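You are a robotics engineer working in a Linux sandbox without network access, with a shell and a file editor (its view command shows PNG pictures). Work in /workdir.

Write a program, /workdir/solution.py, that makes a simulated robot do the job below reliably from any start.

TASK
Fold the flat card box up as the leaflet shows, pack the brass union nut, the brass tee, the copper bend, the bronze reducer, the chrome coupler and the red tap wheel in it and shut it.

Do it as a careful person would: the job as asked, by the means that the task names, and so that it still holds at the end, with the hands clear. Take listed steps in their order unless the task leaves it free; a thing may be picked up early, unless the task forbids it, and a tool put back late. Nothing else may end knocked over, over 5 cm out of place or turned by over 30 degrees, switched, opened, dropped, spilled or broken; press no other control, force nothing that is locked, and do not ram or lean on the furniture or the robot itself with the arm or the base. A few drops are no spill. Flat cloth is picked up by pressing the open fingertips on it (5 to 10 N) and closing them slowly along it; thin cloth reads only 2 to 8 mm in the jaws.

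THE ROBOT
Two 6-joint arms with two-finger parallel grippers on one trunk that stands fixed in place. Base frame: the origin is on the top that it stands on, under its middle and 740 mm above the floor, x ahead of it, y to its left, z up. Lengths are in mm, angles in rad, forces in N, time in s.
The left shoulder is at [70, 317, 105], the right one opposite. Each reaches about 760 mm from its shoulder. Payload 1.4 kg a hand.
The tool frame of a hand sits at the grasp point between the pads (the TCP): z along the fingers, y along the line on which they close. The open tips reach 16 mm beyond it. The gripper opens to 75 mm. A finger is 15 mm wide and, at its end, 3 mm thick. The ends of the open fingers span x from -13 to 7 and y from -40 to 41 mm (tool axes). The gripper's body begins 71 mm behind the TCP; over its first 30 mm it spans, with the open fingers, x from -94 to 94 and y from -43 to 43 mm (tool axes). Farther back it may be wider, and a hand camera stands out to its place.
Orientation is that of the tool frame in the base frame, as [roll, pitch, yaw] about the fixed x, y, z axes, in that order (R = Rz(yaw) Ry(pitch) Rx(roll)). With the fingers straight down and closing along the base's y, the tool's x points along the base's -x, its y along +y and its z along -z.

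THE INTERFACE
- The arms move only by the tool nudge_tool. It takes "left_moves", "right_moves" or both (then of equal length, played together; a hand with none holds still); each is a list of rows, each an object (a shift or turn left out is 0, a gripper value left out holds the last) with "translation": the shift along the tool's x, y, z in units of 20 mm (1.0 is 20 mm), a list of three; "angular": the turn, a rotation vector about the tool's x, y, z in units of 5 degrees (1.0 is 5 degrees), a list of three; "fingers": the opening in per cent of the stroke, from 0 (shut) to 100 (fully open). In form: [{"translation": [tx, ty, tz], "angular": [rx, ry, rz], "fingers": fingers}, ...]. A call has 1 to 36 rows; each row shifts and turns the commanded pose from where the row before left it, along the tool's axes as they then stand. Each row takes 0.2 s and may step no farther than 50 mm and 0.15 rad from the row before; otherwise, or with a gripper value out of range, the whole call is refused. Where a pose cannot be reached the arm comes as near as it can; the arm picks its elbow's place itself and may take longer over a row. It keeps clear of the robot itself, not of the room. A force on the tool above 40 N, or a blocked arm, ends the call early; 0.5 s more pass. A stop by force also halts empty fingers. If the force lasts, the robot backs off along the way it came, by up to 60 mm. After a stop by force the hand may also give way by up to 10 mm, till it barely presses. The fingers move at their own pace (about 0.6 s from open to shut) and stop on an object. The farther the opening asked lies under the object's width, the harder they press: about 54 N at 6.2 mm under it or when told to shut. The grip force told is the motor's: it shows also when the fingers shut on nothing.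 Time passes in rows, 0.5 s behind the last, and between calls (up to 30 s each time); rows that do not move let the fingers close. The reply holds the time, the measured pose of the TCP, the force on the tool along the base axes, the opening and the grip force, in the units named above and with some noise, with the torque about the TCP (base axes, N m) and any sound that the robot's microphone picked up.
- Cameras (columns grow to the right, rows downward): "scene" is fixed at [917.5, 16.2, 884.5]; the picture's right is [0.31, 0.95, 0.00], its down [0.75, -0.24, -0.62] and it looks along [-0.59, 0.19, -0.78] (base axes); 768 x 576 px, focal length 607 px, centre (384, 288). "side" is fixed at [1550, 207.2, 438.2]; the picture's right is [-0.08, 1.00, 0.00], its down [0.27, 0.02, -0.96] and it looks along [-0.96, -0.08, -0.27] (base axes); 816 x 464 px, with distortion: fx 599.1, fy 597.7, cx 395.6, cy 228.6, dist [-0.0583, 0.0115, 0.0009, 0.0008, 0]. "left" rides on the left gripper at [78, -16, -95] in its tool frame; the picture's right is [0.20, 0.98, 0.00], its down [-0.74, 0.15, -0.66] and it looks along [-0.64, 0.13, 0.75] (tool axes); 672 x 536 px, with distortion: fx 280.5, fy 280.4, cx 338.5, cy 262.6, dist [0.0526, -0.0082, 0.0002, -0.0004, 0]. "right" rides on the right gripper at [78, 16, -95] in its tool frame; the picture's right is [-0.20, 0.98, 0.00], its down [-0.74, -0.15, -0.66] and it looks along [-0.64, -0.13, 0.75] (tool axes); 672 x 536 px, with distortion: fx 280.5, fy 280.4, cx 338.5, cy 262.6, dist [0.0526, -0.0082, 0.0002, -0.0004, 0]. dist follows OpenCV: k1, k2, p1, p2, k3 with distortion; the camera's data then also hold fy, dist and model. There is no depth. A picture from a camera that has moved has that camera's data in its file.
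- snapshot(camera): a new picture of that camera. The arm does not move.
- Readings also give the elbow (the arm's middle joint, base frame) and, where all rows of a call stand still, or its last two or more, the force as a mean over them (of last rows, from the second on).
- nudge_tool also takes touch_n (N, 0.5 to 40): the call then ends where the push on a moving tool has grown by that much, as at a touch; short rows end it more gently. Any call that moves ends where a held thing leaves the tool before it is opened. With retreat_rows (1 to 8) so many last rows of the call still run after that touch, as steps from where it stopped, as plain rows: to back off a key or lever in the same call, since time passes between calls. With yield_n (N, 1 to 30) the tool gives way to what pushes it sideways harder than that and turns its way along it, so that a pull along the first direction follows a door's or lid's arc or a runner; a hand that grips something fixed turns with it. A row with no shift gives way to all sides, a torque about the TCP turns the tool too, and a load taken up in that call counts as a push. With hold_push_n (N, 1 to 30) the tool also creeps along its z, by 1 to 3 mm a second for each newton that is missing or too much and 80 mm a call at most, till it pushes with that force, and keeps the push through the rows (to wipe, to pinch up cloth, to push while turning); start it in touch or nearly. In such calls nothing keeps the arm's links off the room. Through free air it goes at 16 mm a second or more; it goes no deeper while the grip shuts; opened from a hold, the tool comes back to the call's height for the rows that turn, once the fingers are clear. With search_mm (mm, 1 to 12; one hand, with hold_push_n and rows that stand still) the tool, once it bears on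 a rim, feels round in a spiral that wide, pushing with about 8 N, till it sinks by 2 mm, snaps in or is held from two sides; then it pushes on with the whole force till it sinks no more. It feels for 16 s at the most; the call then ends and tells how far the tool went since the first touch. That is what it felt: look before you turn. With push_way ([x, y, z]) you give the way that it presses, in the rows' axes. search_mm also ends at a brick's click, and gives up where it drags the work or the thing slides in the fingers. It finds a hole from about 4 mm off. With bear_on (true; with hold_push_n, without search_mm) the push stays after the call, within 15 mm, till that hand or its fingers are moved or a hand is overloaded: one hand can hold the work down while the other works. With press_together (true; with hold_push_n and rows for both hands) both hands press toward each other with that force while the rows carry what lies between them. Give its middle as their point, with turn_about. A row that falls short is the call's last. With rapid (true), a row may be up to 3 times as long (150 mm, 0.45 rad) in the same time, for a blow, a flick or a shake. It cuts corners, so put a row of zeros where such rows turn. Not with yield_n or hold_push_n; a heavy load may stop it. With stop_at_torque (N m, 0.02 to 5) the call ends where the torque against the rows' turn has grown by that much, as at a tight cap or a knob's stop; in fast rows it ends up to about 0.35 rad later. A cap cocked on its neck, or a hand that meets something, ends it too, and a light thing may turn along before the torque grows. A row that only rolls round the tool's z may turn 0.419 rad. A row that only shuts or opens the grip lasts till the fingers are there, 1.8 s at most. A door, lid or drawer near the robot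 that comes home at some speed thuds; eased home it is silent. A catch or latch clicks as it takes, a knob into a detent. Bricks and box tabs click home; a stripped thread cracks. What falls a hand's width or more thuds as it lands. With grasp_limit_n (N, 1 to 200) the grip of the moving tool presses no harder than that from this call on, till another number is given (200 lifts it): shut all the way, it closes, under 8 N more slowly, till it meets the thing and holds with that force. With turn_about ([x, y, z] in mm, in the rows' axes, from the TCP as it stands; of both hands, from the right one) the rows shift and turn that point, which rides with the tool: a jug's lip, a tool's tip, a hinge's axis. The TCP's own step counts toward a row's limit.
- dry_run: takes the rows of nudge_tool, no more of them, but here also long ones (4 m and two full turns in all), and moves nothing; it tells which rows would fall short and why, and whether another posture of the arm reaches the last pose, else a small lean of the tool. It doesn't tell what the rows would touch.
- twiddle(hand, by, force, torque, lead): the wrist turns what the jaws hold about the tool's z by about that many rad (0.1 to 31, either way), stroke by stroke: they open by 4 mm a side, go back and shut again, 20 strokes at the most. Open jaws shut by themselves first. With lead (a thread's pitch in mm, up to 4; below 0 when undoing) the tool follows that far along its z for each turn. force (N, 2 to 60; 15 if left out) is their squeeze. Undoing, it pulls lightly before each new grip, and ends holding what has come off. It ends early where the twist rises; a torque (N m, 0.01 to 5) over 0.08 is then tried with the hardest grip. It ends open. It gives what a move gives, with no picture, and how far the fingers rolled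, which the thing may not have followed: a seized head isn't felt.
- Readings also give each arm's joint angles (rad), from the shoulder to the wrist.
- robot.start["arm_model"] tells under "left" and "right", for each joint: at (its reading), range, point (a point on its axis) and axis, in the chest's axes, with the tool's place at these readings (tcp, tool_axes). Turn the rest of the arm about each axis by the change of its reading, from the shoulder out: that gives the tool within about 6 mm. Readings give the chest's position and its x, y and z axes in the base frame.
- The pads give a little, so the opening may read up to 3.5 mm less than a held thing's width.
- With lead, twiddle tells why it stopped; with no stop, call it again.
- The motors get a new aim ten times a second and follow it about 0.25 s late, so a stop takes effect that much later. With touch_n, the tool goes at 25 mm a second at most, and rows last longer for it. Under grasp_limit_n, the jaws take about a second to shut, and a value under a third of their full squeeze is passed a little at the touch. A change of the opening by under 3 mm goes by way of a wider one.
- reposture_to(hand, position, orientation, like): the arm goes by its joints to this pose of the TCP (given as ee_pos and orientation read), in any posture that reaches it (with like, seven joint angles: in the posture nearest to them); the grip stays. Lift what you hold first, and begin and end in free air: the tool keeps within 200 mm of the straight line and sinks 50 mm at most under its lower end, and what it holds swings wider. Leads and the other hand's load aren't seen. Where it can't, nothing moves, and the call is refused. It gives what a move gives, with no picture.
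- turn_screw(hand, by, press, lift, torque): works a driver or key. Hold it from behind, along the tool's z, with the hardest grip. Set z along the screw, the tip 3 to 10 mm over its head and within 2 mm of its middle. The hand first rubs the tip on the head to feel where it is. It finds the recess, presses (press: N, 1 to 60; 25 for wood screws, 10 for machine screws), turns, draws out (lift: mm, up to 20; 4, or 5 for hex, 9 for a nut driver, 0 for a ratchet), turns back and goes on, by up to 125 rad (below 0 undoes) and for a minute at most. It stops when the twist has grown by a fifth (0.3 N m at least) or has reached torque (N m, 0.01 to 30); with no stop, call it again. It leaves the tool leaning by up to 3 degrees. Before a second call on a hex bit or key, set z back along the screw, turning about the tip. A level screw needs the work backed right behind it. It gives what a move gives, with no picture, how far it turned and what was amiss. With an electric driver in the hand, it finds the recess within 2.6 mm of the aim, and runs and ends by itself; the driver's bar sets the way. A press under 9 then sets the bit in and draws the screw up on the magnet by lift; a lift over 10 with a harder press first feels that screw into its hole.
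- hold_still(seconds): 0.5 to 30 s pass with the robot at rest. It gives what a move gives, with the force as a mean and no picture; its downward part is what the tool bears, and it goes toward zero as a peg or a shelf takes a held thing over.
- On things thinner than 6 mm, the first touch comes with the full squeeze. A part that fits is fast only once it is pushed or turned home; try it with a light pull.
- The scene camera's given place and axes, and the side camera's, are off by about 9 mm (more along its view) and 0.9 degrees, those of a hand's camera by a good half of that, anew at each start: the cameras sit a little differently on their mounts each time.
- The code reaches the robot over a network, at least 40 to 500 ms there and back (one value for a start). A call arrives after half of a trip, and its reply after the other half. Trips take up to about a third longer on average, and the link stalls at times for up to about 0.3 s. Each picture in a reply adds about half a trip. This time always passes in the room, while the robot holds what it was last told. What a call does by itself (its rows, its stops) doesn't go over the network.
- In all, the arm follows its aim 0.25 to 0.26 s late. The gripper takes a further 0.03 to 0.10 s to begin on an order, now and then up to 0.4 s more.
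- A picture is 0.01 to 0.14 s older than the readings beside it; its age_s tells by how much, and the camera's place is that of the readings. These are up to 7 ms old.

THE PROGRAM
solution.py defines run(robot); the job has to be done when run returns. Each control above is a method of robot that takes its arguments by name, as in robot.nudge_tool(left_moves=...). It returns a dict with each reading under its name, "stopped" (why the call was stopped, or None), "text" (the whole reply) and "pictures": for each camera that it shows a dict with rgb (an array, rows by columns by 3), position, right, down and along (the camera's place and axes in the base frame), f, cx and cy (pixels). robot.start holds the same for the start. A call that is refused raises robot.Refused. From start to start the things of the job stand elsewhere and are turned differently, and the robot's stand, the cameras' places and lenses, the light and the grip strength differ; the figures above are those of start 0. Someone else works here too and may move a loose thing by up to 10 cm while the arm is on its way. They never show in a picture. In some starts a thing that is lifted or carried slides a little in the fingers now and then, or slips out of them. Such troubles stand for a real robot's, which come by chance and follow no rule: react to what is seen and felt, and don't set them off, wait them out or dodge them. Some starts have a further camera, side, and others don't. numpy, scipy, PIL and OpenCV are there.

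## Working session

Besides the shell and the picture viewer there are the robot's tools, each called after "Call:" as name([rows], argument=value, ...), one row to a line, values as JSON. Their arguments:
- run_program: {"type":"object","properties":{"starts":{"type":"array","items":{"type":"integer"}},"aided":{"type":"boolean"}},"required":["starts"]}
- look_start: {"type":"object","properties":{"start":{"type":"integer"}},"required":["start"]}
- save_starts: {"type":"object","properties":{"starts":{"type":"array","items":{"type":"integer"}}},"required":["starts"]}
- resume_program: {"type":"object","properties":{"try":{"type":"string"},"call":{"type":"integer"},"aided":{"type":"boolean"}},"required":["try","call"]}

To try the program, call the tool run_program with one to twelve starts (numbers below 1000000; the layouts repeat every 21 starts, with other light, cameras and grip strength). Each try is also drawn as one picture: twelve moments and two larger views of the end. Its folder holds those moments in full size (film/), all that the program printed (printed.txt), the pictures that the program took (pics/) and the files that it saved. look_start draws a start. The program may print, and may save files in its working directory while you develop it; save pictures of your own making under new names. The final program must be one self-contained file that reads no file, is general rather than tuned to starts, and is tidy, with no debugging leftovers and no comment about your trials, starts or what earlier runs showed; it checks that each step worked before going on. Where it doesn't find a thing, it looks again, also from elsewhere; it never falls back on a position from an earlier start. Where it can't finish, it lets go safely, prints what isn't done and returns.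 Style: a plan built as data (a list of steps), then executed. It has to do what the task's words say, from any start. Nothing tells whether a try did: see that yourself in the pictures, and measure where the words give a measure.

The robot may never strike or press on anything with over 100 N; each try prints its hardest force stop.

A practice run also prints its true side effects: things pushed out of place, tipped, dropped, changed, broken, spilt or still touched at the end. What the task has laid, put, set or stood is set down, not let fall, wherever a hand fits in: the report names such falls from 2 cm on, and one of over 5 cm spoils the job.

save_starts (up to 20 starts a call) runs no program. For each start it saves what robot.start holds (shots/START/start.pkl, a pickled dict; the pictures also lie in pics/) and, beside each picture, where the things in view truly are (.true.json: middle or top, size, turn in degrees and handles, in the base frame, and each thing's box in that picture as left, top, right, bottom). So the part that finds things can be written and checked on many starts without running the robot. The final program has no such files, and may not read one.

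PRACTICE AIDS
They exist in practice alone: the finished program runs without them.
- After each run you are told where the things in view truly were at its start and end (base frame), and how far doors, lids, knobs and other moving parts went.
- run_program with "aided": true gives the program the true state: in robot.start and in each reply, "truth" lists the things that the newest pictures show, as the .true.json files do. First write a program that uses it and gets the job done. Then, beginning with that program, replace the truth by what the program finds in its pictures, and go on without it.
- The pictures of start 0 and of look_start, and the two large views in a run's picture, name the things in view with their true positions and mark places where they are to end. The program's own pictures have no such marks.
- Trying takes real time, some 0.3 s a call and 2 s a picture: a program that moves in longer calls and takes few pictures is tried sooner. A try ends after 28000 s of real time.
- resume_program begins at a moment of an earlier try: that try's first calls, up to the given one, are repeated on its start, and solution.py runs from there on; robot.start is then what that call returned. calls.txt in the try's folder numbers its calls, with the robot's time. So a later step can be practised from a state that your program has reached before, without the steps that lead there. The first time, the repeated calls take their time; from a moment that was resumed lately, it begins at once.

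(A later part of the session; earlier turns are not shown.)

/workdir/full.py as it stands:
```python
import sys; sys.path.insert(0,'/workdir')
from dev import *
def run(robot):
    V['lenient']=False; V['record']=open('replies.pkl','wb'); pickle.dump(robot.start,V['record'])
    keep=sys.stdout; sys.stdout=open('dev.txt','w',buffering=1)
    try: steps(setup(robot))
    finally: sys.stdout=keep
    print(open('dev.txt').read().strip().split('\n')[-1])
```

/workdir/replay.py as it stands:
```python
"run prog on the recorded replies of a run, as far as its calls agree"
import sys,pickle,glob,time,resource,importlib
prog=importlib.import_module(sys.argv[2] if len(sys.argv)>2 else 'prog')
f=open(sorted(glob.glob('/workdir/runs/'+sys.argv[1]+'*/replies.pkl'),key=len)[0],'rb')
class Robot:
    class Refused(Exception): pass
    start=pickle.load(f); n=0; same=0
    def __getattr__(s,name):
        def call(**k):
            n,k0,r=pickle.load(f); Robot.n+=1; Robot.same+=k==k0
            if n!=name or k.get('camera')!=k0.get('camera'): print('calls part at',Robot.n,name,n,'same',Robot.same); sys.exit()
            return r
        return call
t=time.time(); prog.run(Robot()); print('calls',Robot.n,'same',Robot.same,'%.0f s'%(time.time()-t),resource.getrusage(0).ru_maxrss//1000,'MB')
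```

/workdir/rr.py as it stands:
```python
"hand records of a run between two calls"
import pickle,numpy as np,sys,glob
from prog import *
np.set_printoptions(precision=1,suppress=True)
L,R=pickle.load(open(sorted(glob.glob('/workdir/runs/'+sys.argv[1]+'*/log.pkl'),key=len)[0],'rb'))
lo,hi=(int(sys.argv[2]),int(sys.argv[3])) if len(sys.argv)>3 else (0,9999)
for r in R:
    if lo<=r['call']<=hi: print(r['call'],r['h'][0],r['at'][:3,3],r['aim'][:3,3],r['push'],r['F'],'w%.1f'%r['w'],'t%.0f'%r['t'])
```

Call:
run_program(starts=[1008,1012,1014,1020,1022,1023,1024,1026,1027], aided=true)

```text
start 1008: the program ran to its end; ended at 911 s after 494 calls; force stops 0; side effects: none; picture: runs/082_start1008/film.png
truly, at the start (base frame, mm): flat card box middle [255.0, 144.0, 2.0], turned 40.0 degrees; brass union nut middle [527.0, 415.0, 12.0], turned -96.0 degrees; flat card box inside top [254.0, 145.0, 3.0], turned 40.0 degrees; brass tee middle [520.0, 353.0, 14.0], turned -96.0 degrees; copper bend middle [514.0, 283.0, 13.0], turned -96.0 degrees; bronze reducer middle [597.0, 408.0, 14.0], turned -96.0 degrees; chrome coupler middle [591.0, 346.0, 14.0], turned -96.0 degrees; red tap wheel middle [585.0, 284.0, 13.0], turned -96.0 degrees; pink t-shirt middle [361.0, 523.0, 35.0], its own corners (two of the hem, then the upper outer ends) [[415.0, 462.0, 2.0], [349.0, 503.0, 1.0], [419.0, 604.0, 1.0], [353.0, 428.0, 3.0]], the middle of its top edge [334.0, 625.0, 2.0], 17% lying open; flat card box right lid wing middle [223.0, 353.0, 2.0], turned to 0.0 degrees (shut 90.0, open 0.0); flat card box lid flap middle [89.0, 344.0, 2.0], turned to 0.0 degrees (shut 90.0, open 0.0); flat card box lid middle [141.0, 281.0, 2.0], turned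 to -0.0 degrees (shut 90.0, open 0.0); flat card box right back ear middle [289.0, 290.0, 2.0], turned to 0.0 degrees (shut 90.0, open 0.0); flat card box inner wall middle [346.0, 34.0, 2.0], turned to 0.0 degrees (shut 90.0, open 0.0); flat card box back wall middle [197.0, 214.0, 2.0], turned to -0.0 degrees (shut 90.0, open 0.0); flat card box left front ear middle [224.0, -5.0, 2.0], turned to -0.0 degrees (shut 90.0, open 0.0)
truly, at the end (base frame, mm): flat card box middle [253.0, -7.0, 2.0], turned 1.0 degrees; brass union nut middle [201.0, 33.0, 11.0], turned 152.0 degrees; flat card box inside top [253.0, -5.0, 3.0], turned 1.0 degrees; brass tee middle [255.0, 26.0, 13.0], turned 178.0 degrees; copper bend middle [304.0, 21.0, 12.0], turned 177.0 degrees; bronze reducer middle [202.0, -15.0, 13.0], turned 149.0 degrees; chrome coupler middle [254.0, -14.0, 13.0], turned 179.0 degrees; red tap wheel middle [304.0, -16.0, 12.0], turned 167.0 degrees; pink t-shirt middle [361.0, 523.0, 35.0], its own corners (two of the hem, then the upper outer ends) [[415.0, 462.0, 2.0], [349.0, 503.0, 1.0], [419.0, 604.0, 1.0], [353.0, 428.0, 3.0]], the middle of its top edge [334.0, 625.0, 2.0], 17% lying open; fittings tray middle [559.0, 349.0, 6.0], turned -96.0 degrees; flat card box right back ear middle [323.0, 59.0, 24.0], turned to 93.8 degrees (shut 90.0, open 0.0); flat card box back wall middle [252.0, 63.0, 24.0], turned to 87.9 degrees (shut 90.0, open 0.0); flat card box right front ear middle [323.0, -71.0, 24.0], turned to 89.6 degrees (shut 90.0, open 0.0); flat card box wall top middle [255.0, -73.0, 47.0], turned to 88.5 degrees (shut 90.0, open 0.0); flat card box front wall middle [255.0, -76.0, 24.0], turned to 89.3 degrees (shut 90.0, open 0.0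); flat card box inner wall middle [255.0, -69.0, 25.0], turned to 90.7 degrees (shut 90.0, open 0.0)
truly, parts that move: flat card box right lid wing turns from 90 (shut) to 0 (open) degrees: 0 at the start, 0 to 162.1 on the way, 91.6 at the end; flat card box lid flap turns from 90 (shut) to 0 (open) degrees: 0 at the start, 0 to 108.2 on the way, 84.7 at the end; flat card box lid turns from 90 (shut) to 0 (open) degrees: -0 at the start, -1.2 to 95 on the way, 95 at the end; flat card box right back ear turns from 90 (shut) to 0 (open) degrees: 0 at the start, -1 to 172 on the way, 93.8 at the end; flat card box inner wall turns from 90 (shut) to 0 (open) degrees: 0 at the start, 0 to 108.8 on the way, 90.7 at the end; flat card box back wall turns from 90 (shut) to 0 (open) degrees: -0 at the start, -1.8 to 90.8 on the way, 87.9 at the end; flat card box left front ear turns from 90 (shut) to 0 (open) degrees: -0 at the start, -6.6 to 151.1 on the way, 89.6 at the end; flat card box wall top turns from 90 (shut) to 0 (open) degrees: -0 at the start, -0 to 99.5 on the way, 88.5 at the end
END 33 call 494 t 911 real 1557 mem 610

start 1012: the program ran to its end; ended at 870 s after 486 calls; force stops 0; side effects: none; picture: runs/082_start1012/film.png
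truly, at the start (base frame, mm): flat card box middle [222.0, 78.0, 2.0], turned 48.0 degrees; brass union nut middle [567.0, 377.0, 12.0], turned -166.0 degrees; flat card box inside top [221.0, 79.0, 3.0], turned 48.0 degrees; brass tee middle [507.0, 363.0, 14.0], turned -166.0 degrees; copper bend middle [439.0, 344.0, 13.0], turned -166.0 degrees; bronze reducer middle [584.0, 309.0, 14.0], turned -166.0 degrees; chrome coupler middle [524.0, 293.0, 14.0], turned -166.0 degrees; red tap wheel middle [464.0, 278.0, 13.0], turned -166.0 degrees; pink t-shirt middle [325.0, 488.0, 34.0], its own corners (two of the hem, then the upper outer ends) [[380.0, 427.0, 2.0], [313.0, 468.0, 1.0], [384.0, 568.0, 1.0], [317.0, 393.0, 3.0]], the middle of its top edge [298.0, 589.0, 2.0], 17% lying open; flat card box inner wall middle [329.0, -17.0, 2.0], turned to 0.0 degrees (shut 90.0, open 0.0); flat card box left front ear middle [213.0, -73.0, 2.0], turned to -0.0 degrees (shut 90.0, open 0.0); flat card box wall top middle [310.0, 0.0, 2.0], turned to -0.0 degrees (shut 90.0, open 0.0); flat card box front wall middle [290.0, 17.0, 2.0], turned to -0.0 degrees (shut 90.0, open 0.0); flat card box right lid wing middle [160.0, 280.0, 2.0], turned to 0.0 degrees (shut 90.0, open 0.0); flat card box left side middle [142.0, -10.0, 2.0], turned to 0.0 degrees (shut 90.0, open 0.0); flat card box right back ear middle [234.0, 228.0, 2.0], turned to 0.0 degrees (shut 90.0, open 0.0)
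truly, at the end (base frame, mm): flat card box middle [263.0, 4.0, 2.0], turned 0.0 degrees; brass union nut middle [207.0, 47.0, 11.0], turned 91.0 degrees; flat card box inside top [263.0, 5.0, 3.0], turned 0.0 degrees; brass tee middle [259.0, 39.0, 13.0], turned 89.0 degrees; copper bend middle [311.0, 43.0, 12.0], turned 95.0 degrees; bronze reducer middle [209.0, -13.0, 13.0], turned 90.0 degrees; chrome coupler middle [257.0, -7.0, 13.0], turned 89.0 degrees; red tap wheel middle [310.0, -9.0, 12.0], turned 90.0 degrees; pink t-shirt middle [325.0, 488.0, 34.0], its own corners (two of the hem, then the upper outer ends) [[380.0, 427.0, 2.0], [313.0, 468.0, 1.0], [384.0, 568.0, 1.0], [317.0, 393.0, 3.0]], the middle of its top edge [298.0, 589.0, 2.0], 17% lying open; fittings tray middle [518.0, 323.0, 6.0], turned -165.0 degrees; flat card box right back ear middle [334.0, 69.0, 24.0], turned to 89.6 degrees (shut 90.0, open 0.0); flat card box back wall middle [263.0, 74.0, 24.0], turned to 87.4 degrees (shut 90.0, open 0.0); flat card box right front ear middle [331.0, -62.0, 24.0], turned to 89.6 degrees (shut 90.0, open 0.0); flat card box wall top middle [263.0, -62.0, 47.0], turned to 86.8 degrees (shut 90.0, open 0.0); flat card box front wall middle [263.0, -66.0, 24.0], turned to 89.3 degrees (shut 90.0, open 0.0); flat card box inner wall middle [263.0, -59.0, 25.0], turned to 92.2 degrees (shut 90.0, open 0.0)
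truly, parts that move: flat card box inner wall turns from 90 (shut) to 0 (open) degrees: 0 at the start, 0 to 108.4 on the way, 92.2 at the end; flat card box left front ear turns from 90 (shut) to 0 (open) degrees: -0 at the start, -7.2 to 147.6 on the way, 89.6 at the end; flat card box wall top turns from 90 (shut) to 0 (open) degrees: -0 at the start, -0 to 98.8 on the way, 86.8 at the end; flat card box front wall turns from 90 (shut) to 0 (open) degrees: -0 at the start, -0.5 to 91.7 on the way, 89.3 at the end; flat card box right lid wing turns from 90 (shut) to 0 (open) degrees: 0 at the start, 0 to 168.7 on the way, 95.2 at the end; flat card box left side turns from 90 (shut) to 0 (open) degrees: 0 at the start, 0 to 137.9 on the way, 89.1 at the end; flat card box right back ear turns from 90 (shut) to 0 (open) degrees: 0 at the start, -1.4 to 172 on the way, 89.6 at the end; flat card box right front ear turns from 90 (shut) to 0 (open) degrees: -0 at the start, -1.5 to 151.7 on the way, 89.6 at the end
END 33 call 486 t 870 real 1484 mem 617

start 1014: the program ran to its end; ended at 1019 s after 527 calls; force stops 0; side effects: none; picture: runs/082_start1014/film.png
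truly, at the start (base frame, mm): flat card box middle [213.0, 71.0, 2.0], turned 32.0 degrees; brass union nut middle [608.0, 348.0, 12.0], turned 157.0 degrees; flat card box inside top [212.0, 73.0, 3.0], turned 32.0 degrees; brass tee middle [552.0, 374.0, 14.0], turned 157.0 degrees; copper bend middle [487.0, 401.0, 13.0], turned 156.0 degrees; bronze reducer middle [580.0, 284.0, 14.0], turned 157.0 degrees; chrome coupler middle [523.0, 309.0, 14.0], turned 157.0 degrees; red tap wheel middle [466.0, 333.0, 13.0], turned 157.0 degrees; pink t-shirt middle [325.0, 488.0, 35.0], its own corners (two of the hem, then the upper outer ends) [[380.0, 427.0, 2.0], [313.0, 468.0, 1.0], [384.0, 568.0, 1.0], [317.0, 393.0, 3.0]], the middle of its top edge [298.0, 589.0, 2.0], 17% lying open; flat card box inner wall middle [288.0, -51.0, 2.0], turned to 0.0 degrees (shut 90.0, open 0.0); flat card box wall top middle [275.0, -29.0, 2.0], turned to -0.0 degrees (shut 90.0, open 0.0); flat card box front wall middle [261.0, -7.0, 2.0], turned to -0.0 degrees (shut 90.0, open 0.0); flat card box right lid wing middle [210.0, 282.0, 2.0], turned to 0.0 degrees (shut 90.0, open 0.0); flat card box left front ear middle [161.0, -71.0, 2.0], turned to -0.0 degrees (shut 90.0, open 0.0); flat card box lid flap middle [76.0, 293.0, 2.0], turned to 0.0 degrees (shut 90.0, open 0.0); flat card box right front ear middle [364.0, 54.0, 2.0], turned to -0.0 degrees (shut 90.0, open 0.0)
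truly, at the end (base frame, mm): flat card box middle [267.0, 4.0, 2.0], turned 4.0 degrees; brass union nut middle [212.0, 35.0, 11.0], turned 34.0 degrees; flat card box inside top [267.0, 6.0, 3.0], turned 4.0 degrees; brass tee middle [264.0, 40.0, 13.0], turned 93.0 degrees; copper bend middle [315.0, 45.0, 12.0], turned 91.0 degrees; bronze reducer middle [213.0, -6.0, 13.0], turned 61.0 degrees; chrome coupler middle [266.0, -8.0, 13.0], turned 94.0 degrees; red tap wheel middle [317.0, -3.0, 12.0], turned 51.0 degrees; pink t-shirt middle [325.0, 488.0, 35.0], its own corners (two of the hem, then the upper outer ends) [[380.0, 427.0, 2.0], [313.0, 468.0, 1.0], [384.0, 568.0, 1.0], [317.0, 393.0, 3.0]], the middle of its top edge [298.0, 589.0, 2.0], 17% lying open; fittings tray middle [540.0, 329.0, 6.0], turned 157.0 degrees; flat card box right back ear middle [334.0, 74.0, 24.0], turned to 92.2 degrees (shut 90.0, open 0.0); flat card box back wall middle [262.0, 74.0, 24.0], turned to 87.7 degrees (shut 90.0, open 0.0); flat card box wall top middle [271.0, -62.0, 47.0], turned to 88.4 degrees (shut 90.0, open 0.0); flat card box right front ear middle [339.0, -57.0, 24.0], turned to 89.6 degrees (shut 90.0, open 0.0); flat card box right lid wing middle [358.0, 15.0, 26.0], turned to 92.2 degrees (shut 90.0, open 0.0); flat card box front wall middle [272.0, -65.0, 24.0], turned to 89.4 degrees (shut 90.0, open 0.0)
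truly, parts that move: flat card box inner wall turns from 90 (shut) to 0 (open) degrees: 0 at the start, 0 to 109.3 on the way, 91.8 at the end; flat card box wall top turns from 90 (shut) to 0 (open) degrees: -0 at the start, -0 to 98.6 on the way, 88.4 at the end; flat card box front wall turns from 90 (shut) to 0 (open) degrees: -0 at the start, -0.9 to 91.9 on the way, 89.4 at the end; flat card box right lid wing turns from 90 (shut) to 0 (open) degrees: 0 at the start, 0 to 166.1 on the way, 92.2 at the end; flat card box left front ear turns from 90 (shut) to 0 (open) degrees: -0 at the start, -6.2 to 146.7 on the way, 89.6 at the end; flat card box lid flap turns from 90 (shut) to 0 (open) degrees: 0 at the start, 0 to 104.9 on the way, 83.1 at the end; flat card box right front ear turns from 90 (shut) to 0 (open) degrees: -0 at the start, -5.1 to 151.4 on the way, 89.6 at the end; flat card box right back ear turns from 90 (shut) to 0 (open) degrees: 0 at the start, -1 to 172 on the way, 92.2 at the end
END 33 call 527 t 1019 real 1811 mem 599

start 1020: the program ran to its end; ended at 819 s after 489 calls; force stops 0; side effects: none; picture: runs/082_start1020/film.png
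truly, at the start (base frame, mm): flat card box middle [245.0, 79.0, 2.0], turned 12.0 degrees; brass union nut middle [471.0, 332.0, 12.0], turned -20.0 degrees; flat card box inside top [245.0, 81.0, 3.0], turned 12.0 degrees; brass tee middle [529.0, 310.0, 14.0], turned -20.0 degrees; copper bend middle [596.0, 287.0, 13.0], turned -20.0 degrees; bronze reducer middle [495.0, 398.0, 14.0], turned -20.0 degrees; chrome coupler middle [554.0, 377.0, 14.0], turned -20.0 degrees; red tap wheel middle [612.0, 356.0, 13.0], turned -20.0 degrees; pink t-shirt middle [325.0, 488.0, 35.0], its own corners (two of the hem, then the upper outer ends) [[380.0, 427.0, 2.0], [313.0, 468.0, 1.0], [384.0, 568.0, 1.0], [317.0, 393.0, 3.0]], the middle of its top edge [298.0, 589.0, 2.0], 17% lying open; flat card box inner wall middle [276.0, -61.0, 2.0], turned to 0.0 degrees (shut 90.0, open 0.0); flat card box lid flap middle [190.0, 333.0, 2.0], turned to 0.0 degrees (shut 90.0, open 0.0); flat card box wall top middle [271.0, -36.0, 2.0], turned to -0.0 degrees (shut 90.0, open 0.0); flat card box right front ear middle [382.0, 12.0, 2.0], turned to -0.0 degrees (shut 90.0, open 0.0); flat card box front wall middle [265.0, -11.0, 2.0], turned to -0.0 degrees (shut 90.0, open 0.0); flat card box left front ear middle [149.0, -39.0, 2.0], turned to -0.0 degrees (shut 90.0, open 0.0); flat card box right lid wing middle [313.0, 279.0, 2.0], turned to 0.0 degrees (shut 90.0, open 0.0)
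truly, at the end (base frame, mm): flat card box middle [260.0, -5.0, 2.0], turned 1.0 degrees; brass union nut middle [207.0, 30.0, 11.0], turned -149.0 degrees; flat card box inside top [260.0, -3.0, 3.0], turned 1.0 degrees; brass tee middle [260.0, 30.0, 13.0], turned -91.0 degrees; copper bend middle [311.0, 25.0, 12.0], turned -89.0 degrees; bronze reducer middle [209.0, -16.0, 13.0], turned -151.0 degrees; chrome coupler middle [259.0, -22.0, 13.0], turned -91.0 degrees; red tap wheel middle [310.0, -14.0, 12.0], turned -133.0 degrees; pink t-shirt middle [325.0, 488.0, 35.0], its own corners (two of the hem, then the upper outer ends) [[380.0, 427.0, 2.0], [313.0, 468.0, 1.0], [384.0, 568.0, 1.0], [317.0, 393.0, 3.0]], the middle of its top edge [298.0, 589.0, 2.0], 17% lying open; fittings tray middle [548.0, 334.0, 6.0], turned -19.0 degrees; flat card box right back ear middle [331.0, 61.0, 24.0], turned to 91.3 degrees (shut 90.0, open 0.0); flat card box right front ear middle [329.0, -70.0, 24.0], turned to 89.6 degrees (shut 90.0, open 0.0); flat card box back wall middle [260.0, 65.0, 24.0], turned to 87.8 degrees (shut 90.0, open 0.0); flat card box wall top middle [261.0, -71.0, 47.0], turned to 85.1 degrees (shut 90.0, open 0.0); flat card box front wall middle [261.0, -74.0, 24.0], turned to 89.4 degrees (shut 90.0, open 0.0); flat card box inner wall middle [261.0, -67.0, 25.0], turned to 94.0 degrees (shut 90.0, open 0.0)
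truly, parts that move: flat card box inner wall turns from 90 (shut) to 0 (open) degrees: 0 at the start, 0 to 109.7 on the way, 94 at the end; flat card box lid flap turns from 90 (shut) to 0 (open) degrees: 0 at the start, 0 to 107.1 on the way, 84.6 at the end; flat card box wall top turns from 90 (shut) to 0 (open) degrees: -0 at the start, -0 to 97.7 on the way, 85.1 at the end; flat card box right front ear turns from 90 (shut) to 0 (open) degrees: -0 at the start, -1.5 to 149.2 on the way, 89.6 at the end; flat card box front wall turns from 90 (shut) to 0 (open) degrees: -0 at the start, -0.3 to 92.6 on the way, 89.4 at the end; flat card box left front ear turns from 90 (shut) to 0 (open) degrees: -0 at the start, -2.7 to 145.3 on the way, 89.6 at the end; flat card box right lid wing turns from 90 (shut) to 0 (open) degrees: 0 at the start, 0 to 168.8 on the way, 94.7 at the end; flat card box right side turns from 90 (shut) to 0 (open) degrees: 0 at the start, 0 to 135 on the way, 89 at the end
END 33 call 489 t 819 real 1401 mem 623

start 1022: the program ran to its end; ended at 954 s after 545 calls; force stops 2, the hardest at 40 N; side effects: none; picture: runs/082_start1022/film.png
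truly, at the start (base frame, mm): flat card box middle [202.0, 58.0, 2.0], turned 33.0 degrees; brass union nut middle [416.0, 238.0, 12.0], turned -37.0 degrees; flat card box inside top [201.0, 60.0, 3.0], turned 33.0 degrees; brass tee middle [465.0, 200.0, 14.0], turned -37.0 degrees; copper bend middle [521.0, 159.0, 13.0], turned -37.0 degrees; bronze reducer middle [459.0, 294.0, 14.0], turned -37.0 degrees; chrome coupler middle [508.0, 257.0, 14.0], turned -37.0 degrees; red tap wheel middle [557.0, 219.0, 13.0], turned -37.0 degrees; fittings tray middle [489.0, 231.0, 6.0], turned -37.0 degrees; flat card box right back ear middle [253.0, 199.0, 2.0], turned to 0.0 degrees (shut 90.0, open 0.0); pink t-shirt middle [326.0, 487.0, 35.0], its own corners (two of the hem, then the upper outer ends) [[380.0, 427.0, 2.0], [313.0, 468.0, 1.0], [384.0, 568.0, 1.0], [317.0, 393.0, 3.0]], the middle of its top edge [298.0, 589.0, 2.0], 17% lying open; flat card box right side middle [303.0, 122.0, 2.0], turned to 0.0 degrees (shut 90.0, open 0.0); flat card box right lid wing middle [196.0, 269.0, 2.0], turned to 0.0 degrees (shut 90.0, open 0.0); flat card box right front ear middle [353.0, 43.0, 2.0], turned to -0.0 degrees (shut 90.0, open 0.0); flat card box inner wall middle [279.0, -62.0, 2.0], turned to 0.0 degrees (shut 90.0, open 0.0); flat card box wall top middle [266.0, -41.0, 2.0], turned to -0.0 degrees (shut 90.0, open 0.0)
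truly, at the end (base frame, mm): flat card box middle [284.0, 32.0, 2.0], turned 6.0 degrees; brass union nut middle [227.0, 53.0, 11.0], turned -144.0 degrees; flat card box inside top [284.0, 34.0, 3.0], turned 6.0 degrees; brass tee middle [276.0, 67.0, 13.0], turned -83.0 degrees; copper bend middle [334.0, 59.0, 12.0], turned -154.0 degrees; bronze reducer middle [231.0, 11.0, 13.0], turned -143.0 degrees; chrome coupler middle [284.0, 21.0, 13.0], turned -83.0 degrees; red tap wheel middle [333.0, 25.0, 12.0], turned -121.0 degrees; pink t-shirt middle [326.0, 487.0, 35.0], its own corners (two of the hem, then the upper outer ends) [[380.0, 427.0, 2.0], [313.0, 468.0, 1.0], [384.0, 568.0, 1.0], [317.0, 393.0, 3.0]], the middle of its top edge [298.0, 589.0, 2.0], 17% lying open; fittings tray middle [492.0, 218.0, 6.0], turned -36.0 degrees; flat card box right back ear middle [348.0, 105.0, 24.0], turned to 92.5 degrees (shut 90.0, open 0.0); flat card box back wall middle [276.0, 102.0, 24.0], turned to 87.8 degrees (shut 90.0, open 0.0); flat card box left back ear middle [206.0, 89.0, 24.0], turned to 92.5 degrees (shut 90.0, open 0.0); flat card box right lid wing middle [374.0, 47.0, 26.0], turned to 95.3 degrees (shut 90.0, open 0.0); flat card box right side middle [380.0, 43.0, 24.0], turned to 89.8 degrees (shut 90.0, open 0.0); flat card box lid middle [284.0, 39.0, 43.0], turned to 95.2 degrees (shut 90.0, open 0.0)
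truly, parts that move: flat card box right back ear turns from 90 (shut) to 0 (open) degrees: 0 at the start, -4.1 to 172 on the way, 92.5 at the end; flat card box right side turns from 90 (shut) to 0 (open) degrees: 0 at the start, 0 to 136.4 on the way, 89.8 at the end; flat card box right lid wing turns from 90 (shut) to 0 (open) degrees: 0 at the start, 0 to 169.6 on the way, 95.3 at the end; flat card box right front ear turns from 90 (shut) to 0 (open) degrees: -0 at the start, -4.1 to 152 on the way, 89.6 at the end; flat card box inner wall turns from 90 (shut) to 0 (open) degrees: 0 at the start, 0 to 108.8 on the way, 93.9 at the end; flat card box wall top turns from 90 (shut) to 0 (open) degrees: -0 at the start, -0 to 98.8 on the way, 85.2 at the end; flat card box front wall turns from 90 (shut) to 0 (open) degrees: -0 at the start, -0.3 to 91.6 on the way, 89.4 at the end; flat card box lid turns from 90 (shut) to 0 (open) degrees: -0 at the start, -1.6 to 95.2 on the way, 95.2 at the end
END 33 call 545 t 954 real 1788 mem 635

start 1023: the program ran to its end; ended at 1011 s after 520 calls; force stops 0; side effects: none; picture: runs/082_start1023/film.png
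truly, at the start (base frame, mm): flat card box middle [251.0, 98.0, 2.0], turned 67.0 degrees; brass union nut middle [539.0, 238.0, 12.0], turned 32.0 degrees; flat card box inside top [249.0, 98.0, 3.0], turned 67.0 degrees; brass tee middle [592.0, 269.0, 14.0], turned 32.0 degrees; copper bend middle [651.0, 308.0, 13.0], turned 32.0 degrees; bronze reducer middle [502.0, 297.0, 14.0], turned 32.0 degrees; chrome coupler middle [554.0, 330.0, 14.0], turned 32.0 degrees; red tap wheel middle [606.0, 363.0, 13.0], turned 32.0 degrees; pink t-shirt middle [323.0, 490.0, 33.0], its own corners (two of the hem, then the upper outer ends) [[380.0, 427.0, 2.0], [313.0, 468.0, 1.0], [384.0, 568.0, 1.0], [317.0, 393.0, 3.0]], the middle of its top edge [299.0, 590.0, 2.0], 17% lying open; flat card box right lid wing middle [126.0, 268.0, 2.0], turned to 0.0 degrees (shut 90.0, open 0.0); flat card box left front ear middle [292.0, -49.0, 2.0], turned to -0.0 degrees (shut 90.0, open 0.0); flat card box right back ear middle [212.0, 242.0, 2.0], turned to 0.0 degrees (shut 90.0, open 0.0); flat card box inner wall middle [383.0, 42.0, 2.0], turned to 0.0 degrees (shut 90.0, open 0.0); flat card box left side middle [205.0, -12.0, 2.0], turned to 0.0 degrees (shut 90.0, open 0.0); flat card box right side middle [297.0, 208.0, 2.0], turned to 0.0 degrees (shut 90.0, open 0.0); flat card box wall top middle [359.0, 52.0, 2.0], turned to -0.0 degrees (shut 90.0, open 0.0)
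truly, at the end (base frame, mm): flat card box middle [267.0, 3.0, 2.0], turned 1.0 degrees; brass union nut middle [212.0, 28.0, 11.0], turned -81.0 degrees; flat card box inside top [266.0, 5.0, 3.0], turned 1.0 degrees; brass tee middle [262.0, 37.0, 13.0], turned -89.0 degrees; copper bend middle [313.0, 27.0, 12.0], turned -91.0 degrees; bronze reducer middle [211.0, -11.0, 13.0], turned -86.0 degrees; chrome coupler middle [265.0, -17.0, 13.0], turned -90.0 degrees; red tap wheel middle [316.0, -9.0, 12.0], turned -70.0 degrees; pink t-shirt middle [323.0, 490.0, 33.0], its own corners (two of the hem, then the upper outer ends) [[380.0, 427.0, 2.0], [313.0, 468.0, 1.0], [384.0, 568.0, 1.0], [317.0, 393.0, 3.0]], the middle of its top edge [299.0, 590.0, 2.0], 17% lying open; fittings tray middle [572.0, 303.0, 6.0], turned 32.0 degrees; flat card box right back ear middle [336.0, 69.0, 24.0], turned to 92.6 degrees (shut 90.0, open 0.0); flat card box back wall middle [265.0, 73.0, 24.0], turned to 87.8 degrees (shut 90.0, open 0.0); flat card box right front ear middle [336.0, -61.0, 24.0], turned to 89.6 degrees (shut 90.0, open 0.0); flat card box wall top middle [268.0, -63.0, 47.0], turned to 88.0 degrees (shut 90.0, open 0.0); flat card box front wall middle [268.0, -66.0, 24.0], turned to 89.4 degrees (shut 90.0, open 0.0); flat card box inner wall middle [268.0, -59.0, 25.0], turned to 91.6 degrees (shut 90.0, open 0.0)
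truly, parts that move: flat card box right lid wing turns from 90 (shut) to 0 (open) degrees: 0 at the start, 0 to 169.2 on the way, 95.7 at the end; flat card box left front ear turns from 90 (shut) to 0 (open) degrees: -0 at the start, -10.5 to 150.7 on the way, 89.6 at the end; flat card box right back ear turns from 90 (shut) to 0 (open) degrees: 0 at the start, -1.2 to 172 on the way, 92.6 at the end; flat card box inner wall turns from 90 (shut) to 0 (open) degrees: 0 at the start, 0 to 109.6 on the way, 91.6 at the end; flat card box left side turns from 90 (shut) to 0 (open) degrees: 0 at the start, -0.1 to 139.5 on the way, 89.2 at the end; flat card box right side turns from 90 (shut) to 0 (open) degrees: 0 at the start, 0 to 135.8 on the way, 89.2 at the end; flat card box wall top turns from 90 (shut) to 0 (open) degrees: -0 at the start, -0 to 95.1 on the way, 88 at the end; flat card box front wall turns from 90 (shut) to 0 (open) degrees: -0 at the start, -0.3 to 92.1 on the way, 89.4 at the end
END 33 call 520 t 1010 real 1774 mem 618

start 1024: the program ran to its end; ended at 1008 s after 496 calls; force stops 0; side effects: none; picture: runs/082_start1024/film.png
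truly, at the start (base frame, mm): flat card box middle [208.0, 77.0, 2.0], turned 23.0 degrees; brass union nut middle [444.0, 263.0, 12.0], turned 3.0 degrees; flat card box inside top [207.0, 78.0, 3.0], turned 23.0 degrees; brass tee middle [506.0, 265.0, 14.0], turned 3.0 degrees; copper bend middle [576.0, 271.0, 13.0], turned 3.0 degrees; bronze reducer middle [440.0, 333.0, 14.0], turned 3.0 degrees; chrome coupler middle [502.0, 337.0, 14.0], turned 3.0 degrees; red tap wheel middle [564.0, 340.0, 13.0], turned 3.0 degrees; fittings tray middle [504.0, 305.0, 6.0], turned 3.0 degrees; flat card box right back ear middle [283.0, 207.0, 2.0], turned to 0.0 degrees (shut 90.0, open 0.0); flat card box right lid wing middle [239.0, 286.0, 2.0], turned to 0.0 degrees (shut 90.0, open 0.0); pink t-shirt middle [326.0, 487.0, 35.0], its own corners (two of the hem, then the upper outer ends) [[380.0, 427.0, 2.0], [313.0, 468.0, 1.0], [384.0, 568.0, 1.0], [317.0, 393.0, 3.0]], the middle of its top edge [298.0, 589.0, 2.0], 17% lying open; flat card box right side middle [318.0, 122.0, 2.0], turned to 0.0 degrees (shut 90.0, open 0.0); flat card box back wall middle [172.0, 162.0, 2.0], turned to -0.0 degrees (shut 90.0, open 0.0); flat card box lid middle [139.0, 241.0, 2.0], turned to -0.0 degrees (shut 90.0, open 0.0); flat card box right front ear middle [354.0, 35.0, 2.0], turned to -0.0 degrees (shut 90.0, open 0.0)
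truly, at the end (base frame, mm): flat card box middle [250.0, -8.0, 2.0], turned 1.0 degrees; brass union nut middle [195.0, 17.0, 11.0], turned -91.0 degrees; flat card box inside top [250.0, -7.0, 3.0], turned 1.0 degrees; brass tee middle [250.0, 25.0, 13.0], turned -92.0 degrees; copper bend middle [300.0, 22.0, 12.0], turned -90.0 degrees; bronze reducer middle [195.0, -17.0, 13.0], turned -107.0 degrees; chrome coupler middle [248.0, -26.0, 13.0], turned -91.0 degrees; red tap wheel middle [299.0, -16.0, 12.0], turned -96.0 degrees; pink t-shirt middle [326.0, 487.0, 35.0], its own corners (two of the hem, then the upper outer ends) [[380.0, 427.0, 2.0], [313.0, 468.0, 1.0], [384.0, 568.0, 1.0], [317.0, 393.0, 3.0]], the middle of its top edge [298.0, 589.0, 2.0], 17% lying open; fittings tray middle [508.0, 290.0, 6.0], turned 3.0 degrees; flat card box right back ear middle [321.0, 56.0, 24.0], turned to 94.1 degrees (shut 90.0, open 0.0); flat card box back wall middle [249.0, 62.0, 24.0], turned to 88.0 degrees (shut 90.0, open 0.0); flat card box right front ear middle [319.0, -73.0, 24.0], turned to 89.6 degrees (shut 90.0, open 0.0); flat card box wall top middle [251.0, -74.0, 47.0], turned to 87.3 degrees (shut 90.0, open 0.0); flat card box front wall middle [251.0, -78.0, 24.0], turned to 89.3 degrees (shut 90.0, open 0.0); flat card box inner wall middle [251.0, -70.0, 25.0], turned to 91.7 degrees (shut 90.0, open 0.0)
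truly, parts that move: flat card box right back ear turns from 90 (shut) to 0 (open) degrees: 0 at the start, -1.1 to 171.8 on the way, 94.1 at the end; flat card box right lid wing turns from 90 (shut) to 0 (open) degrees: 0 at the start, 0 to 169.4 on the way, 96.5 at the end; flat card box right side turns from 90 (shut) to 0 (open) degrees: 0 at the start, 0 to 136.2 on the way, 89.2 at the end; flat card box back wall turns from 90 (shut) to 0 (open) degrees: -0 at the start, -3.3 to 90.9 on the way, 88 at the end; flat card box lid turns from 90 (shut) to 0 (open) degrees: -0 at the start, -1 to 94.9 on the way, 94.9 at the end; flat card box right front ear turns from 90 (shut) to 0 (open) degrees: -0 at the start, -3.6 to 149.4 on the way, 89.6 at the end; flat card box inner wall turns from 90 (shut) to 0 (open) degrees: 0 at the start, 0 to 108.9 on the way, 91.7 at the end; flat card box wall top turns from 90 (shut) to 0 (open) degrees: -0 at the start, -0 to 98.2 on the way, 87.3 at the end
END 33 call 496 t 1008 real 1654 mem 622

start 1026: the program ran to its end; ended at 971 s after 483 calls; force stops 0; side effects: none; picture: runs/082_start1026/film.png
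truly, at the start (base frame, mm): flat card box middle [220.0, 119.0, 2.0], turned 37.0 degrees; brass union nut middle [555.0, 228.0, 12.0], turned 120.0 degrees; flat card box inside top [219.0, 120.0, 3.0], turned 37.0 degrees; brass tee middle [525.0, 283.0, 14.0], turned 120.0 degrees; copper bend middle [489.0, 343.0, 13.0], turned 120.0 degrees; bronze reducer middle [494.0, 193.0, 14.0], turned 120.0 degrees; chrome coupler middle [463.0, 247.0, 14.0], turned 120.0 degrees; red tap wheel middle [432.0, 301.0, 13.0], turned 120.0 degrees; fittings tray middle [491.0, 263.0, 6.0], turned 120.0 degrees; flat card box right side middle [316.0, 190.0, 2.0], turned to 0.0 degrees (shut 90.0, open 0.0); flat card box right back ear middle [261.0, 263.0, 2.0], turned to 0.0 degrees (shut 90.0, open 0.0); flat card box right front ear middle [372.0, 114.0, 2.0], turned to -0.0 degrees (shut 90.0, open 0.0); flat card box right lid wing middle [199.0, 329.0, 2.0], turned to 0.0 degrees (shut 90.0, open 0.0); pink t-shirt middle [361.0, 522.0, 35.0], its own corners (two of the hem, then the upper outer ends) [[415.0, 462.0, 2.0], [349.0, 503.0, 1.0], [419.0, 604.0, 1.0], [353.0, 428.0, 3.0]], the middle of its top edge [334.0, 625.0, 2.0], 17% lying open; flat card box back wall middle [165.0, 193.0, 2.0], turned to -0.0 degrees (shut 90.0, open 0.0); flat card box front wall middle [275.0, 45.0, 2.0], turned to -0.0 degrees (shut 90.0, open 0.0)
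truly, at the end (base frame, mm): flat card box middle [253.0, -4.0, 2.0], turned 1.0 degrees; brass union nut middle [199.0, 23.0, 11.0], turned 30.0 degrees; flat card box inside top [253.0, -2.0, 3.0], turned 1.0 degrees; brass tee middle [251.0, 34.0, 13.0], turned 2.0 degrees; copper bend middle [301.0, 34.0, 12.0], turned -1.0 degrees; bronze reducer middle [248.0, -13.0, 13.0], turned 30.0 degrees; chrome coupler middle [303.0, -18.0, 13.0], turned 89.0 degrees; red tap wheel middle [203.0, -15.0, 12.0], turned 18.0 degrees; pink t-shirt middle [361.0, 522.0, 35.0], its own corners (two of the hem, then the upper outer ends) [[415.0, 462.0, 2.0], [349.0, 503.0, 1.0], [419.0, 604.0, 1.0], [353.0, 428.0, 3.0]], the middle of its top edge [334.0, 625.0, 2.0], 17% lying open; fittings tray middle [494.0, 257.0, 6.0], turned 119.0 degrees; flat card box right back ear middle [323.0, 63.0, 24.0], turned to 90.3 degrees (shut 90.0, open 0.0); flat card box right front ear middle [323.0, -68.0, 24.0], turned to 89.6 degrees (shut 90.0, open 0.0); flat card box wall top middle [255.0, -70.0, 47.0], turned to 87.2 degrees (shut 90.0, open 0.0); flat card box back wall middle [252.0, 66.0, 24.0], turned to 87.5 degrees (shut 90.0, open 0.0); flat card box front wall middle [255.0, -73.0, 24.0], turned to 89.3 degrees (shut 90.0, open 0.0); flat card box inner wall middle [255.0, -66.0, 25.0], turned to 91.9 degrees (shut 90.0, open 0.0)
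truly, parts that move: flat card box right side turns from 90 (shut) to 0 (open) degrees: 0 at the start, 0 to 135.9 on the way, 89.2 at the end; flat card box right back ear turns from 90 (shut) to 0 (open) degrees: 0 at the start, -1.1 to 172 on the way, 90.3 at the end; flat card box right front ear turns from 90 (shut) to 0 (open) degrees: -0 at the start, -3 to 151.9 on the way, 89.6 at the end; flat card box right lid wing turns from 90 (shut) to 0 (open) degrees: 0 at the start, 0 to 159.4 on the way, 91 at the end; flat card box back wall turns from 90 (shut) to 0 (open) degrees: -0 at the start, -0.3 to 90.9 on the way, 87.5 at the end; flat card box front wall turns from 90 (shut) to 0 (open) degrees: -0 at the start, -0.9 to 91.4 on the way, 89.3 at the end; flat card box inner wall turns from 90 (shut) to 0 (open) degrees: 0 at the start, 0 to 109.1 on the way, 91.9 at the end; flat card box lid turns from 90 (shut) to 0 (open) degrees: -0 at the start, -2 to 95.4 on the way, 95.4 at the end
END 33 call 483 t 971 real 1691 mem 592

start 1027: the program ran to its end; ended at 853 s after 483 calls; force stops 0; side effects: none; picture: runs/082_start1027/film.png
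truly, at the start (base frame, mm): flat card box middle [216.0, 87.0, 2.0], turned 30.0 degrees; brass union nut middle [535.0, 282.0, 12.0], turned 57.0 degrees; flat card box inside top [215.0, 89.0, 3.0], turned 30.0 degrees; brass tee middle [570.0, 333.0, 14.0], turned 57.0 degrees; copper bend middle [607.0, 393.0, 13.0], turned 57.0 degrees; bronze reducer middle [476.0, 320.0, 14.0], turned 57.0 degrees; chrome coupler middle [510.0, 372.0, 14.0], turned 57.0 degrees; red tap wheel middle [543.0, 424.0, 13.0], turned 57.0 degrees; pink t-shirt middle [326.0, 487.0, 35.0], its own corners (two of the hem, then the upper outer ends) [[380.0, 427.0, 2.0], [313.0, 468.0, 1.0], [384.0, 568.0, 1.0], [317.0, 393.0, 3.0]], the middle of its top edge [298.0, 589.0, 2.0], 17% lying open; flat card box inner wall middle [288.0, -36.0, 2.0], turned to 0.0 degrees (shut 90.0, open 0.0); flat card box wall top middle [276.0, -14.0, 2.0], turned to -0.0 degrees (shut 90.0, open 0.0); flat card box right lid wing middle [218.0, 298.0, 2.0], turned to 0.0 degrees (shut 90.0, open 0.0); flat card box lid flap middle [84.0, 312.0, 2.0], turned to 0.0 degrees (shut 90.0, open 0.0); flat card box front wall middle [262.0, 8.0, 2.0], turned to -0.0 degrees (shut 90.0, open 0.0); flat card box left front ear middle [161.0, -54.0, 2.0], turned to -0.0 degrees (shut 90.0, open 0.0); flat card box right front ear middle [366.0, 66.0, 2.0], turned to -0.0 degrees (shut 90.0, open 0.0)
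truly, at the end (base frame, mm): flat card box middle [264.0, 7.0, 2.0], turned 0.0 degrees; brass union nut middle [213.0, 32.0, 11.0], turned -26.0 degrees; flat card box inside top [264.0, 9.0, 3.0], turned 0.0 degrees; brass tee middle [263.0, 47.0, 13.0], turned 1.0 degrees; copper bend middle [313.0, 47.0, 12.0], turned -3.0 degrees; bronze reducer middle [261.0, -2.0, 13.0], turned -47.0 degrees; chrome coupler middle [313.0, -7.0, 13.0], turned -1.0 degrees; red tap wheel middle [208.0, -5.0, 12.0], turned -66.0 degrees; pink t-shirt middle [326.0, 487.0, 35.0], its own corners (two of the hem, then the upper outer ends) [[380.0, 427.0, 2.0], [313.0, 468.0, 1.0], [384.0, 568.0, 1.0], [317.0, 393.0, 3.0]], the middle of its top edge [298.0, 589.0, 2.0], 17% lying open; fittings tray middle [539.0, 341.0, 6.0], turned 58.0 degrees; flat card box right back ear middle [335.0, 73.0, 24.0], turned to 89.9 degrees (shut 90.0, open 0.0); flat card box back wall middle [264.0, 77.0, 24.0], turned to 87.6 degrees (shut 90.0, open 0.0); flat card box left back ear middle [192.0, 73.0, 24.0], turned to 89.9 degrees (shut 90.0, open 0.0); flat card box right front ear middle [332.0, -59.0, 24.0], turned to 89.6 degrees (shut 90.0, open 0.0); flat card box wall top middle [264.0, -59.0, 47.0], turned to 88.6 degrees (shut 90.0, open 0.0); flat card box front wall middle [263.0, -62.0, 24.0], turned to 89.4 degrees (shut 90.0, open 0.0)
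truly, parts that move: flat card box inner wall turns from 90 (shut) to 0 (open) degrees: 0 at the start, 0 to 109.7 on the way, 91.9 at the end; flat card box wall top turns from 90 (shut) to 0 (open) degrees: -0 at the start, -0 to 99.7 on the way, 88.6 at the end; flat card box right lid wing turns from 90 (shut) to 0 (open) degrees: 0 at the start, 0 to 168.7 on the way, 94.2 at the end; flat card box lid flap turns from 90 (shut) to 0 (open) degrees: 0 at the start, 0 to 107.3 on the way, 82.5 at the end; flat card box front wall turns from 90 (shut) to 0 (open) degrees: -0 at the start, -1 to 91.8 on the way, 89.4 at the end; flat card box left front ear turns from 90 (shut) to 0 (open) degrees: -0 at the start, -4.6 to 146.5 on the way, 89.6 at the end; flat card box right front ear turns from 90 (shut) to 0 (open) degrees: -0 at the start, -1.4 to 147.6 on the way, 89.6 at the end; flat card box right back ear turns from 90 (shut) to 0 (open) degrees: 0 at the start, -1.4 to 170.4 on the way, 89.9 at the end
END 33 call 483 t 852 real 1458 mem 620
```

```bash
cd /workdir; cp prog.py prog_082.py
cat > sumt.py <<'E'
"only the troubles of runs"
import sys,glob,re,os
for a in sys.argv[1:]:
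    for d in sorted(glob.glob('/workdir/runs/'+a+'*')):
        print('==',d.split('/')[-1],end=' '); s=''; last=''
        for l in open(d+'/dev.txt' if os.path.exists(d+'/dev.txt') else d+'/printed.txt'):
            l=l.strip()
            if l.startswith('STEP'): s=re.match(r'STEP (\d+) .* call (\d+)',l).expand(r'[\1 c\2]')
            elif l.startswith('CHECK'):
                last=re.sub(r'\.\d','',l[6:])
                if 'False' in l: print('\n  ',s,last,end='')
            elif 'heard: click, click' in l or 'left the tool' in l and s.startswith('[12'): pass
            elif l.startswith(('!!','Trouble','Not','FAILED','Trace','File','The box')) or 'Error' in l: print('\n  ',s,l[:190],end='')
        print('\n   last:',last)
E
python3 sumt.py 082
```

```text
== 082_start1008 
   [20 c328] False bw 6/None lw 68/67
   [20 c328] Not yet done: set the left wing upright.
   last: True bw 89/87 lid 92/95 f 88/84
== 082_start1012 
   last: True bw 89/87 lid 92/95 f 88/84
== 082_start1014 
   [29 c445] False bw 30/90 lid 0/50 f 56/52
   [29 c445] Not yet done: swing the lid over.
   [29 c445] !! 478 right hand out of reach, approached as far as the arm can: row 21 (row 21: the arm would meet the other arm; short by 12.0 mm and 0.087 rad)
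   [29 c445] Trouble in the step 'swing the lid over': an arm could not reach its pose.
   [29 c445] False bw 30/36 lid 0/19 f 56/48
   last: True bw 89/87 lid 92/95 f 88/83
== 082_start1020 
   last: True bw 89/87 lid 92/95 f 88/84
== 082_start1022 
   [4 c112] !! 120 stopped in row 6 (left hand): the force on the tool passed its limit at 40 N (the readings are from after the stop); the commanded pose is now the measured one
   [4 c112] Trouble in the step 'raise the right side': stopped in row 6 (left hand): the force on the tool passed its limit at 40 N (the readings are from after the stop); the commanded pose is now the
   [4 c112] False rs 0/0
   [4 c112] !! 137 stopped in row 4 (left hand): the force on the tool passed its limit at 40 N (the readings are from after the stop); the commanded pose is now the measured one
   [4 c112] Trouble in the step 'raise the right side': stopped in row 4 (left hand): the force on the tool passed its limit at 40 N (the readings are from after the stop); the commanded pose is now the
   [4 c112] False rs 0/0
   [18 c347] !! 351 left hand out of reach, approached as far as the arm can: row 17 (row 17: the arm would meet the robot's body; short by 4.0 mm and 0.087 rad)
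   [18 c347] Trouble in the step 'fold in the flap': an arm could not reach its pose.
   [18 c347] !! 355 left hand out of reach, approached as far as the arm can: row 1 (row 1: the arm would meet the robot's body; short by 15.0 mm and 0.14 rad)
   [18 c347] False bw 32/None f 2/-0
   last: True bw 89/87 lid 92/95 f 88/84
== 082_start1023 
   [13 c236] Trouble in the step 'fold the inner wall down': the inner wall does not give way.
   last: True bw 89/87 lid 92/95 f 88/84
== 082_start1024 
   last: True bw 89/88 lid 92/94 f 88/84
== 082_start1026 
   last: True bw 89/87 lid 92/95 f 88/84
== 082_start1027 
   last: True bw 89/87 lid 92/95 f 88/82
```

```bash
cd /workdir; sed -n '/STEP 4 /,/STEP 5 /p' runs/082_start1022/dev.txt | cut -c1-120; python3 rr.py 082_start1022 112 156 | cut -c1-130; grep -n "^ *view" runs/082_start1022/dev.txt | sed -n '28,44p' | cut -c1-40
```

```text
STEP 4 raise the right side call 112 t 187 real 291 mem 305
   view 31 l true (-11.4 39.7 4.0) ls=7
   view 32 r true (-11.4 39.7 4.0) ls=7
     find_box (-58.9 30.3 -2.0) q0.48 0.1s
  !! 120 stopped in row 6 (left hand): the force on the tool passed its limit at 40 N (the readings are from after the s
Trouble in the step 'raise the right side': stopped in row 6 (left hand): the force on the tool passed its limit at 40 N
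   view 33 l true (-9.9 39.7 4.0) ls=78
     find_box (-58.9 29.8 -2.2) q0.55 0.1s
     find_angle right side 0 q0.65 0.2s
   view 34 l true (-9.9 39.7 4.0) ls=78
     find_box (-58.9 30.3 -2.2) q0.54 0.1s
     find_angle right side 0 q0.65 0.4s
   view 35 s true (-9.9 39.7 4.0) ls=78
     find_box (-58.9 30.3 -2.2) q0.52 0.2s
     find_angle right side 0 q0.64 0.6s
  CHECK False rs 0/0.3
   view 36 l true (-9.9 39.7 4.0) ls=78
   view 37 r true (-9.9 39.7 4.0) ls=78
     find_box (-57.8 31.3 -2.2) q0.57 0.1s
  !! 137 stopped in row 4 (left hand): the force on the tool passed its limit at 40 N (the readings are from after the s
Trouble in the step 'raise the right side': stopped in row 4 (left hand): the force on the tool passed its limit at 40 N
   view 38 l true (-8.5 41.1 4.0) ls=78
     find_box (-58.4 30.3 -2.2) q0.55 0.1s
     find_angle right side 0 q0.64 0.2s
   view 39 l true (-8.5 41.1 4.0) ls=78
     find_box (-57.8 31.3 -2.4) q0.46 0.1s
     find_angle right side 0 q0.62 0.4s
   view 40 s true (-8.5 41.1 4.0) ls=78
     find_box (-58.3 31.3 -2.4) q0.48 0.2s
     find_angle right side 0 q0.62 0.5s
  CHECK False rs 0/0.3
   view 41 l true (-8.5 41.1 4.0) ls=78
   view 42 r true (-8.5 41.1 4.0) ls=78
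     find_box (-57.2 33.2 -2.5) q0.48 0.1s
   view 43 l true (-8.5 41.1 4.0) ls=78
     find_box (-57.4 30.2 -2.2) q0.51 0.0s
     find_angle right side 80 q0.44 0.2s
  CHECK True rs 80/79.2
STEP 5 fold in the right back ear call 167 t 280 real 433 mem 309
113 l [13.3  9.2 74.5] [14.   8.6 72.9] [0. 0. 0.] [ 0.2 -0.6 -0.6] w0.0 t190
114 l [151.4   1.   96. ] [150.    0.   94.9] [0. 0. 0.] [-2.3  4.5 -1.5] w0.0 t194
115 r [-16.2   8.5  64.1] [-14.9  10.   68. ] [0. 0. 0.] [-1.1  0.2 -0.3] w0.0 t197
118 r [-27.1  14.   -6.7] [-14.9  10.    3. ] [  0.   0. -24.] [-0.4  0.7 25.2] w0.0 t200
119 l [167.6 -64.8  52.7] [162.5 -63.   52.8] [0. 0. 0.] [-4.4  5.2 -0.4] w38.1 t204
122 l [131.8 -63.3  13.6] [131.8 -63.3  13.6] [0. 0. 0.] [-0.2 -0.3 -0.9] w38.1 t208
123 l [129.  -64.6  16. ] [131.7 -63.3  13.5] [0. 0. 0.] [ 1.9 -2.1  1.3] w54.0 t210
124 l [164.1 -40.6 102.7] [162.9 -42.3  99.9] [0. 0. 0.] [ 3.7 -4.8  1.3] w54.0 t212
125 r [-16.7  12.5   5.1] [-16.7  13.7   5.9] [0. 0. 0.] [-1.1  0.4  1.6] w0.0 t213
126 r [-45.4  11.5 101.1] [-44.1  12.3 100. ] [0. 0. 0.] [ 0.1  1.3 -0.8] w0.0 t215
127 l [147.1   3.8  92.5] [150.    0.   94.9] [0. 0. 0.] [-0.5  1.7 -0.6] w54.0 t219
129 l [168.8 111.5 108.7] [170.  110.  109.9] [0. 0. 0.] [ 1.1 -2.8  0.6] w54.0 t222
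132 r [-15.3   9.   68.2] [-14.9  10.   68. ] [0. 0. 0.] [-1.9  0.2  0.2] w0.0 t225
135 r [-26.3  13.2  -6.5] [-14.9  10.    3. ] [  0.   0. -24.] [-0.8  0.9 26.3] w0.0 t229
136 l [163.  -62.6  54.9] [162.5 -63.   52.8] [0. 0. 0.] [-3.8  4.1 -0.4] w38.1 t231
139 l [150.1 -60.4  18.3] [150.1 -60.4  18.3] [0. 0. 0.] [ 0.5 -0.5  0.3] w38.1 t234
140 l [146.  -62.   22.8] [150.  -60.4  18.2] [0. 0. 0.] [ 2.4 -2.9  0.3] w54.0 t236
141 l [183.6 -38.   97.4] [182.6 -40.4  99.9] [0. 0. 0.] [-0.1  0.4 -0.7] w54.0 t238
142 r [-16.   12.1   5.3] [-15.   11.9   6.7] [0. 0. 0.] [-0.7 -0.4  1.2] w0.0 t239
143 r [-42.9   9.9 102.5] [-42.8  11.3 100. ] [0. 0. 0.] [-0.1 -0.1 -1.2] w0.0 t241
144 l [147.9   3.9  92.3] [150.    0.   94.9] [0. 0. 0.] [ 0.5 -2.5  0.6] w54.0 t245
146 l [170.6 110.  109.4] [170.  110.  109.9] [0. 0. 0.] [ 1.9 -2.9  0.5] w54.0 t248
149 r [-15.5   9.5  67.9] [-14.9  10.   68. ] [0. 0. 0.] [-3.1 -0.1 -0.3] w0.0 t251
152 r [-28.   13.9  -7. ] [-14.9  10.    3. ] [  0.   0. -24.] [-1.6 -1.5 27.4] w0.0 t254
153 l [163.4 -61.2  52.1] [162.5 -63.   52.8] [0. 0. 0.] [-4.6  3.6 -1.2] w38.1 t257
154 l [129.6 -64.   14. ] [112.5 -58.   -2.2] [0. 0. 0.] [ 2.5 -0.7  0.1] w38.1 t259
155 l [114.7 -64.   25.4] [100.4 -53.4  30. ] [-2.8  0.   2.8] [ 8.6 -5.3 -3.1] w38.4 t262
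156 l [114.6 -63.8  24.5] [100.4 -53.4  30. ] [-2.8  0.   2.8] [ 8.  -4.5 -2.8] w38.4 t263
38:   view 27 r true (-11.4 39.7 4.0) 
42:   view 28 l true (-11.4 39.7 4.0) 
43:   view 29 r true (-11.4 39.7 4.0) 
45:   view 30 r true (-11.4 39.7 4.0) ls
50:   view 31 l true (-11.4 39.7 4.0) ls
51:   view 32 r true (-11.4 39.7 4.0) ls
55:   view 33 l true (-9.9 39.7 4.0) ls=
58:   view 34 l true (-9.9 39.7 4.0) ls=
61:   view 35 s true (-9.9 39.7 4.0) ls=
65:   view 36 l true (-9.9 39.7 4.0) ls=
66:   view 37 r true (-9.9 39.7 4.0) ls=
70:   view 38 l true (-8.5 41.1 4.0) ls=
73:   view 39 l true (-8.5 41.1 4.0) ls=
76:   view 40 s true (-8.5 41.1 4.0) ls=
80:   view 41 l true (-8.5 41.1 4.0) ls=
81:   view 42 r true (-8.5 41.1 4.0) ls=
83:   view 43 l true (-8.5 41.1 4.0) ls=
```

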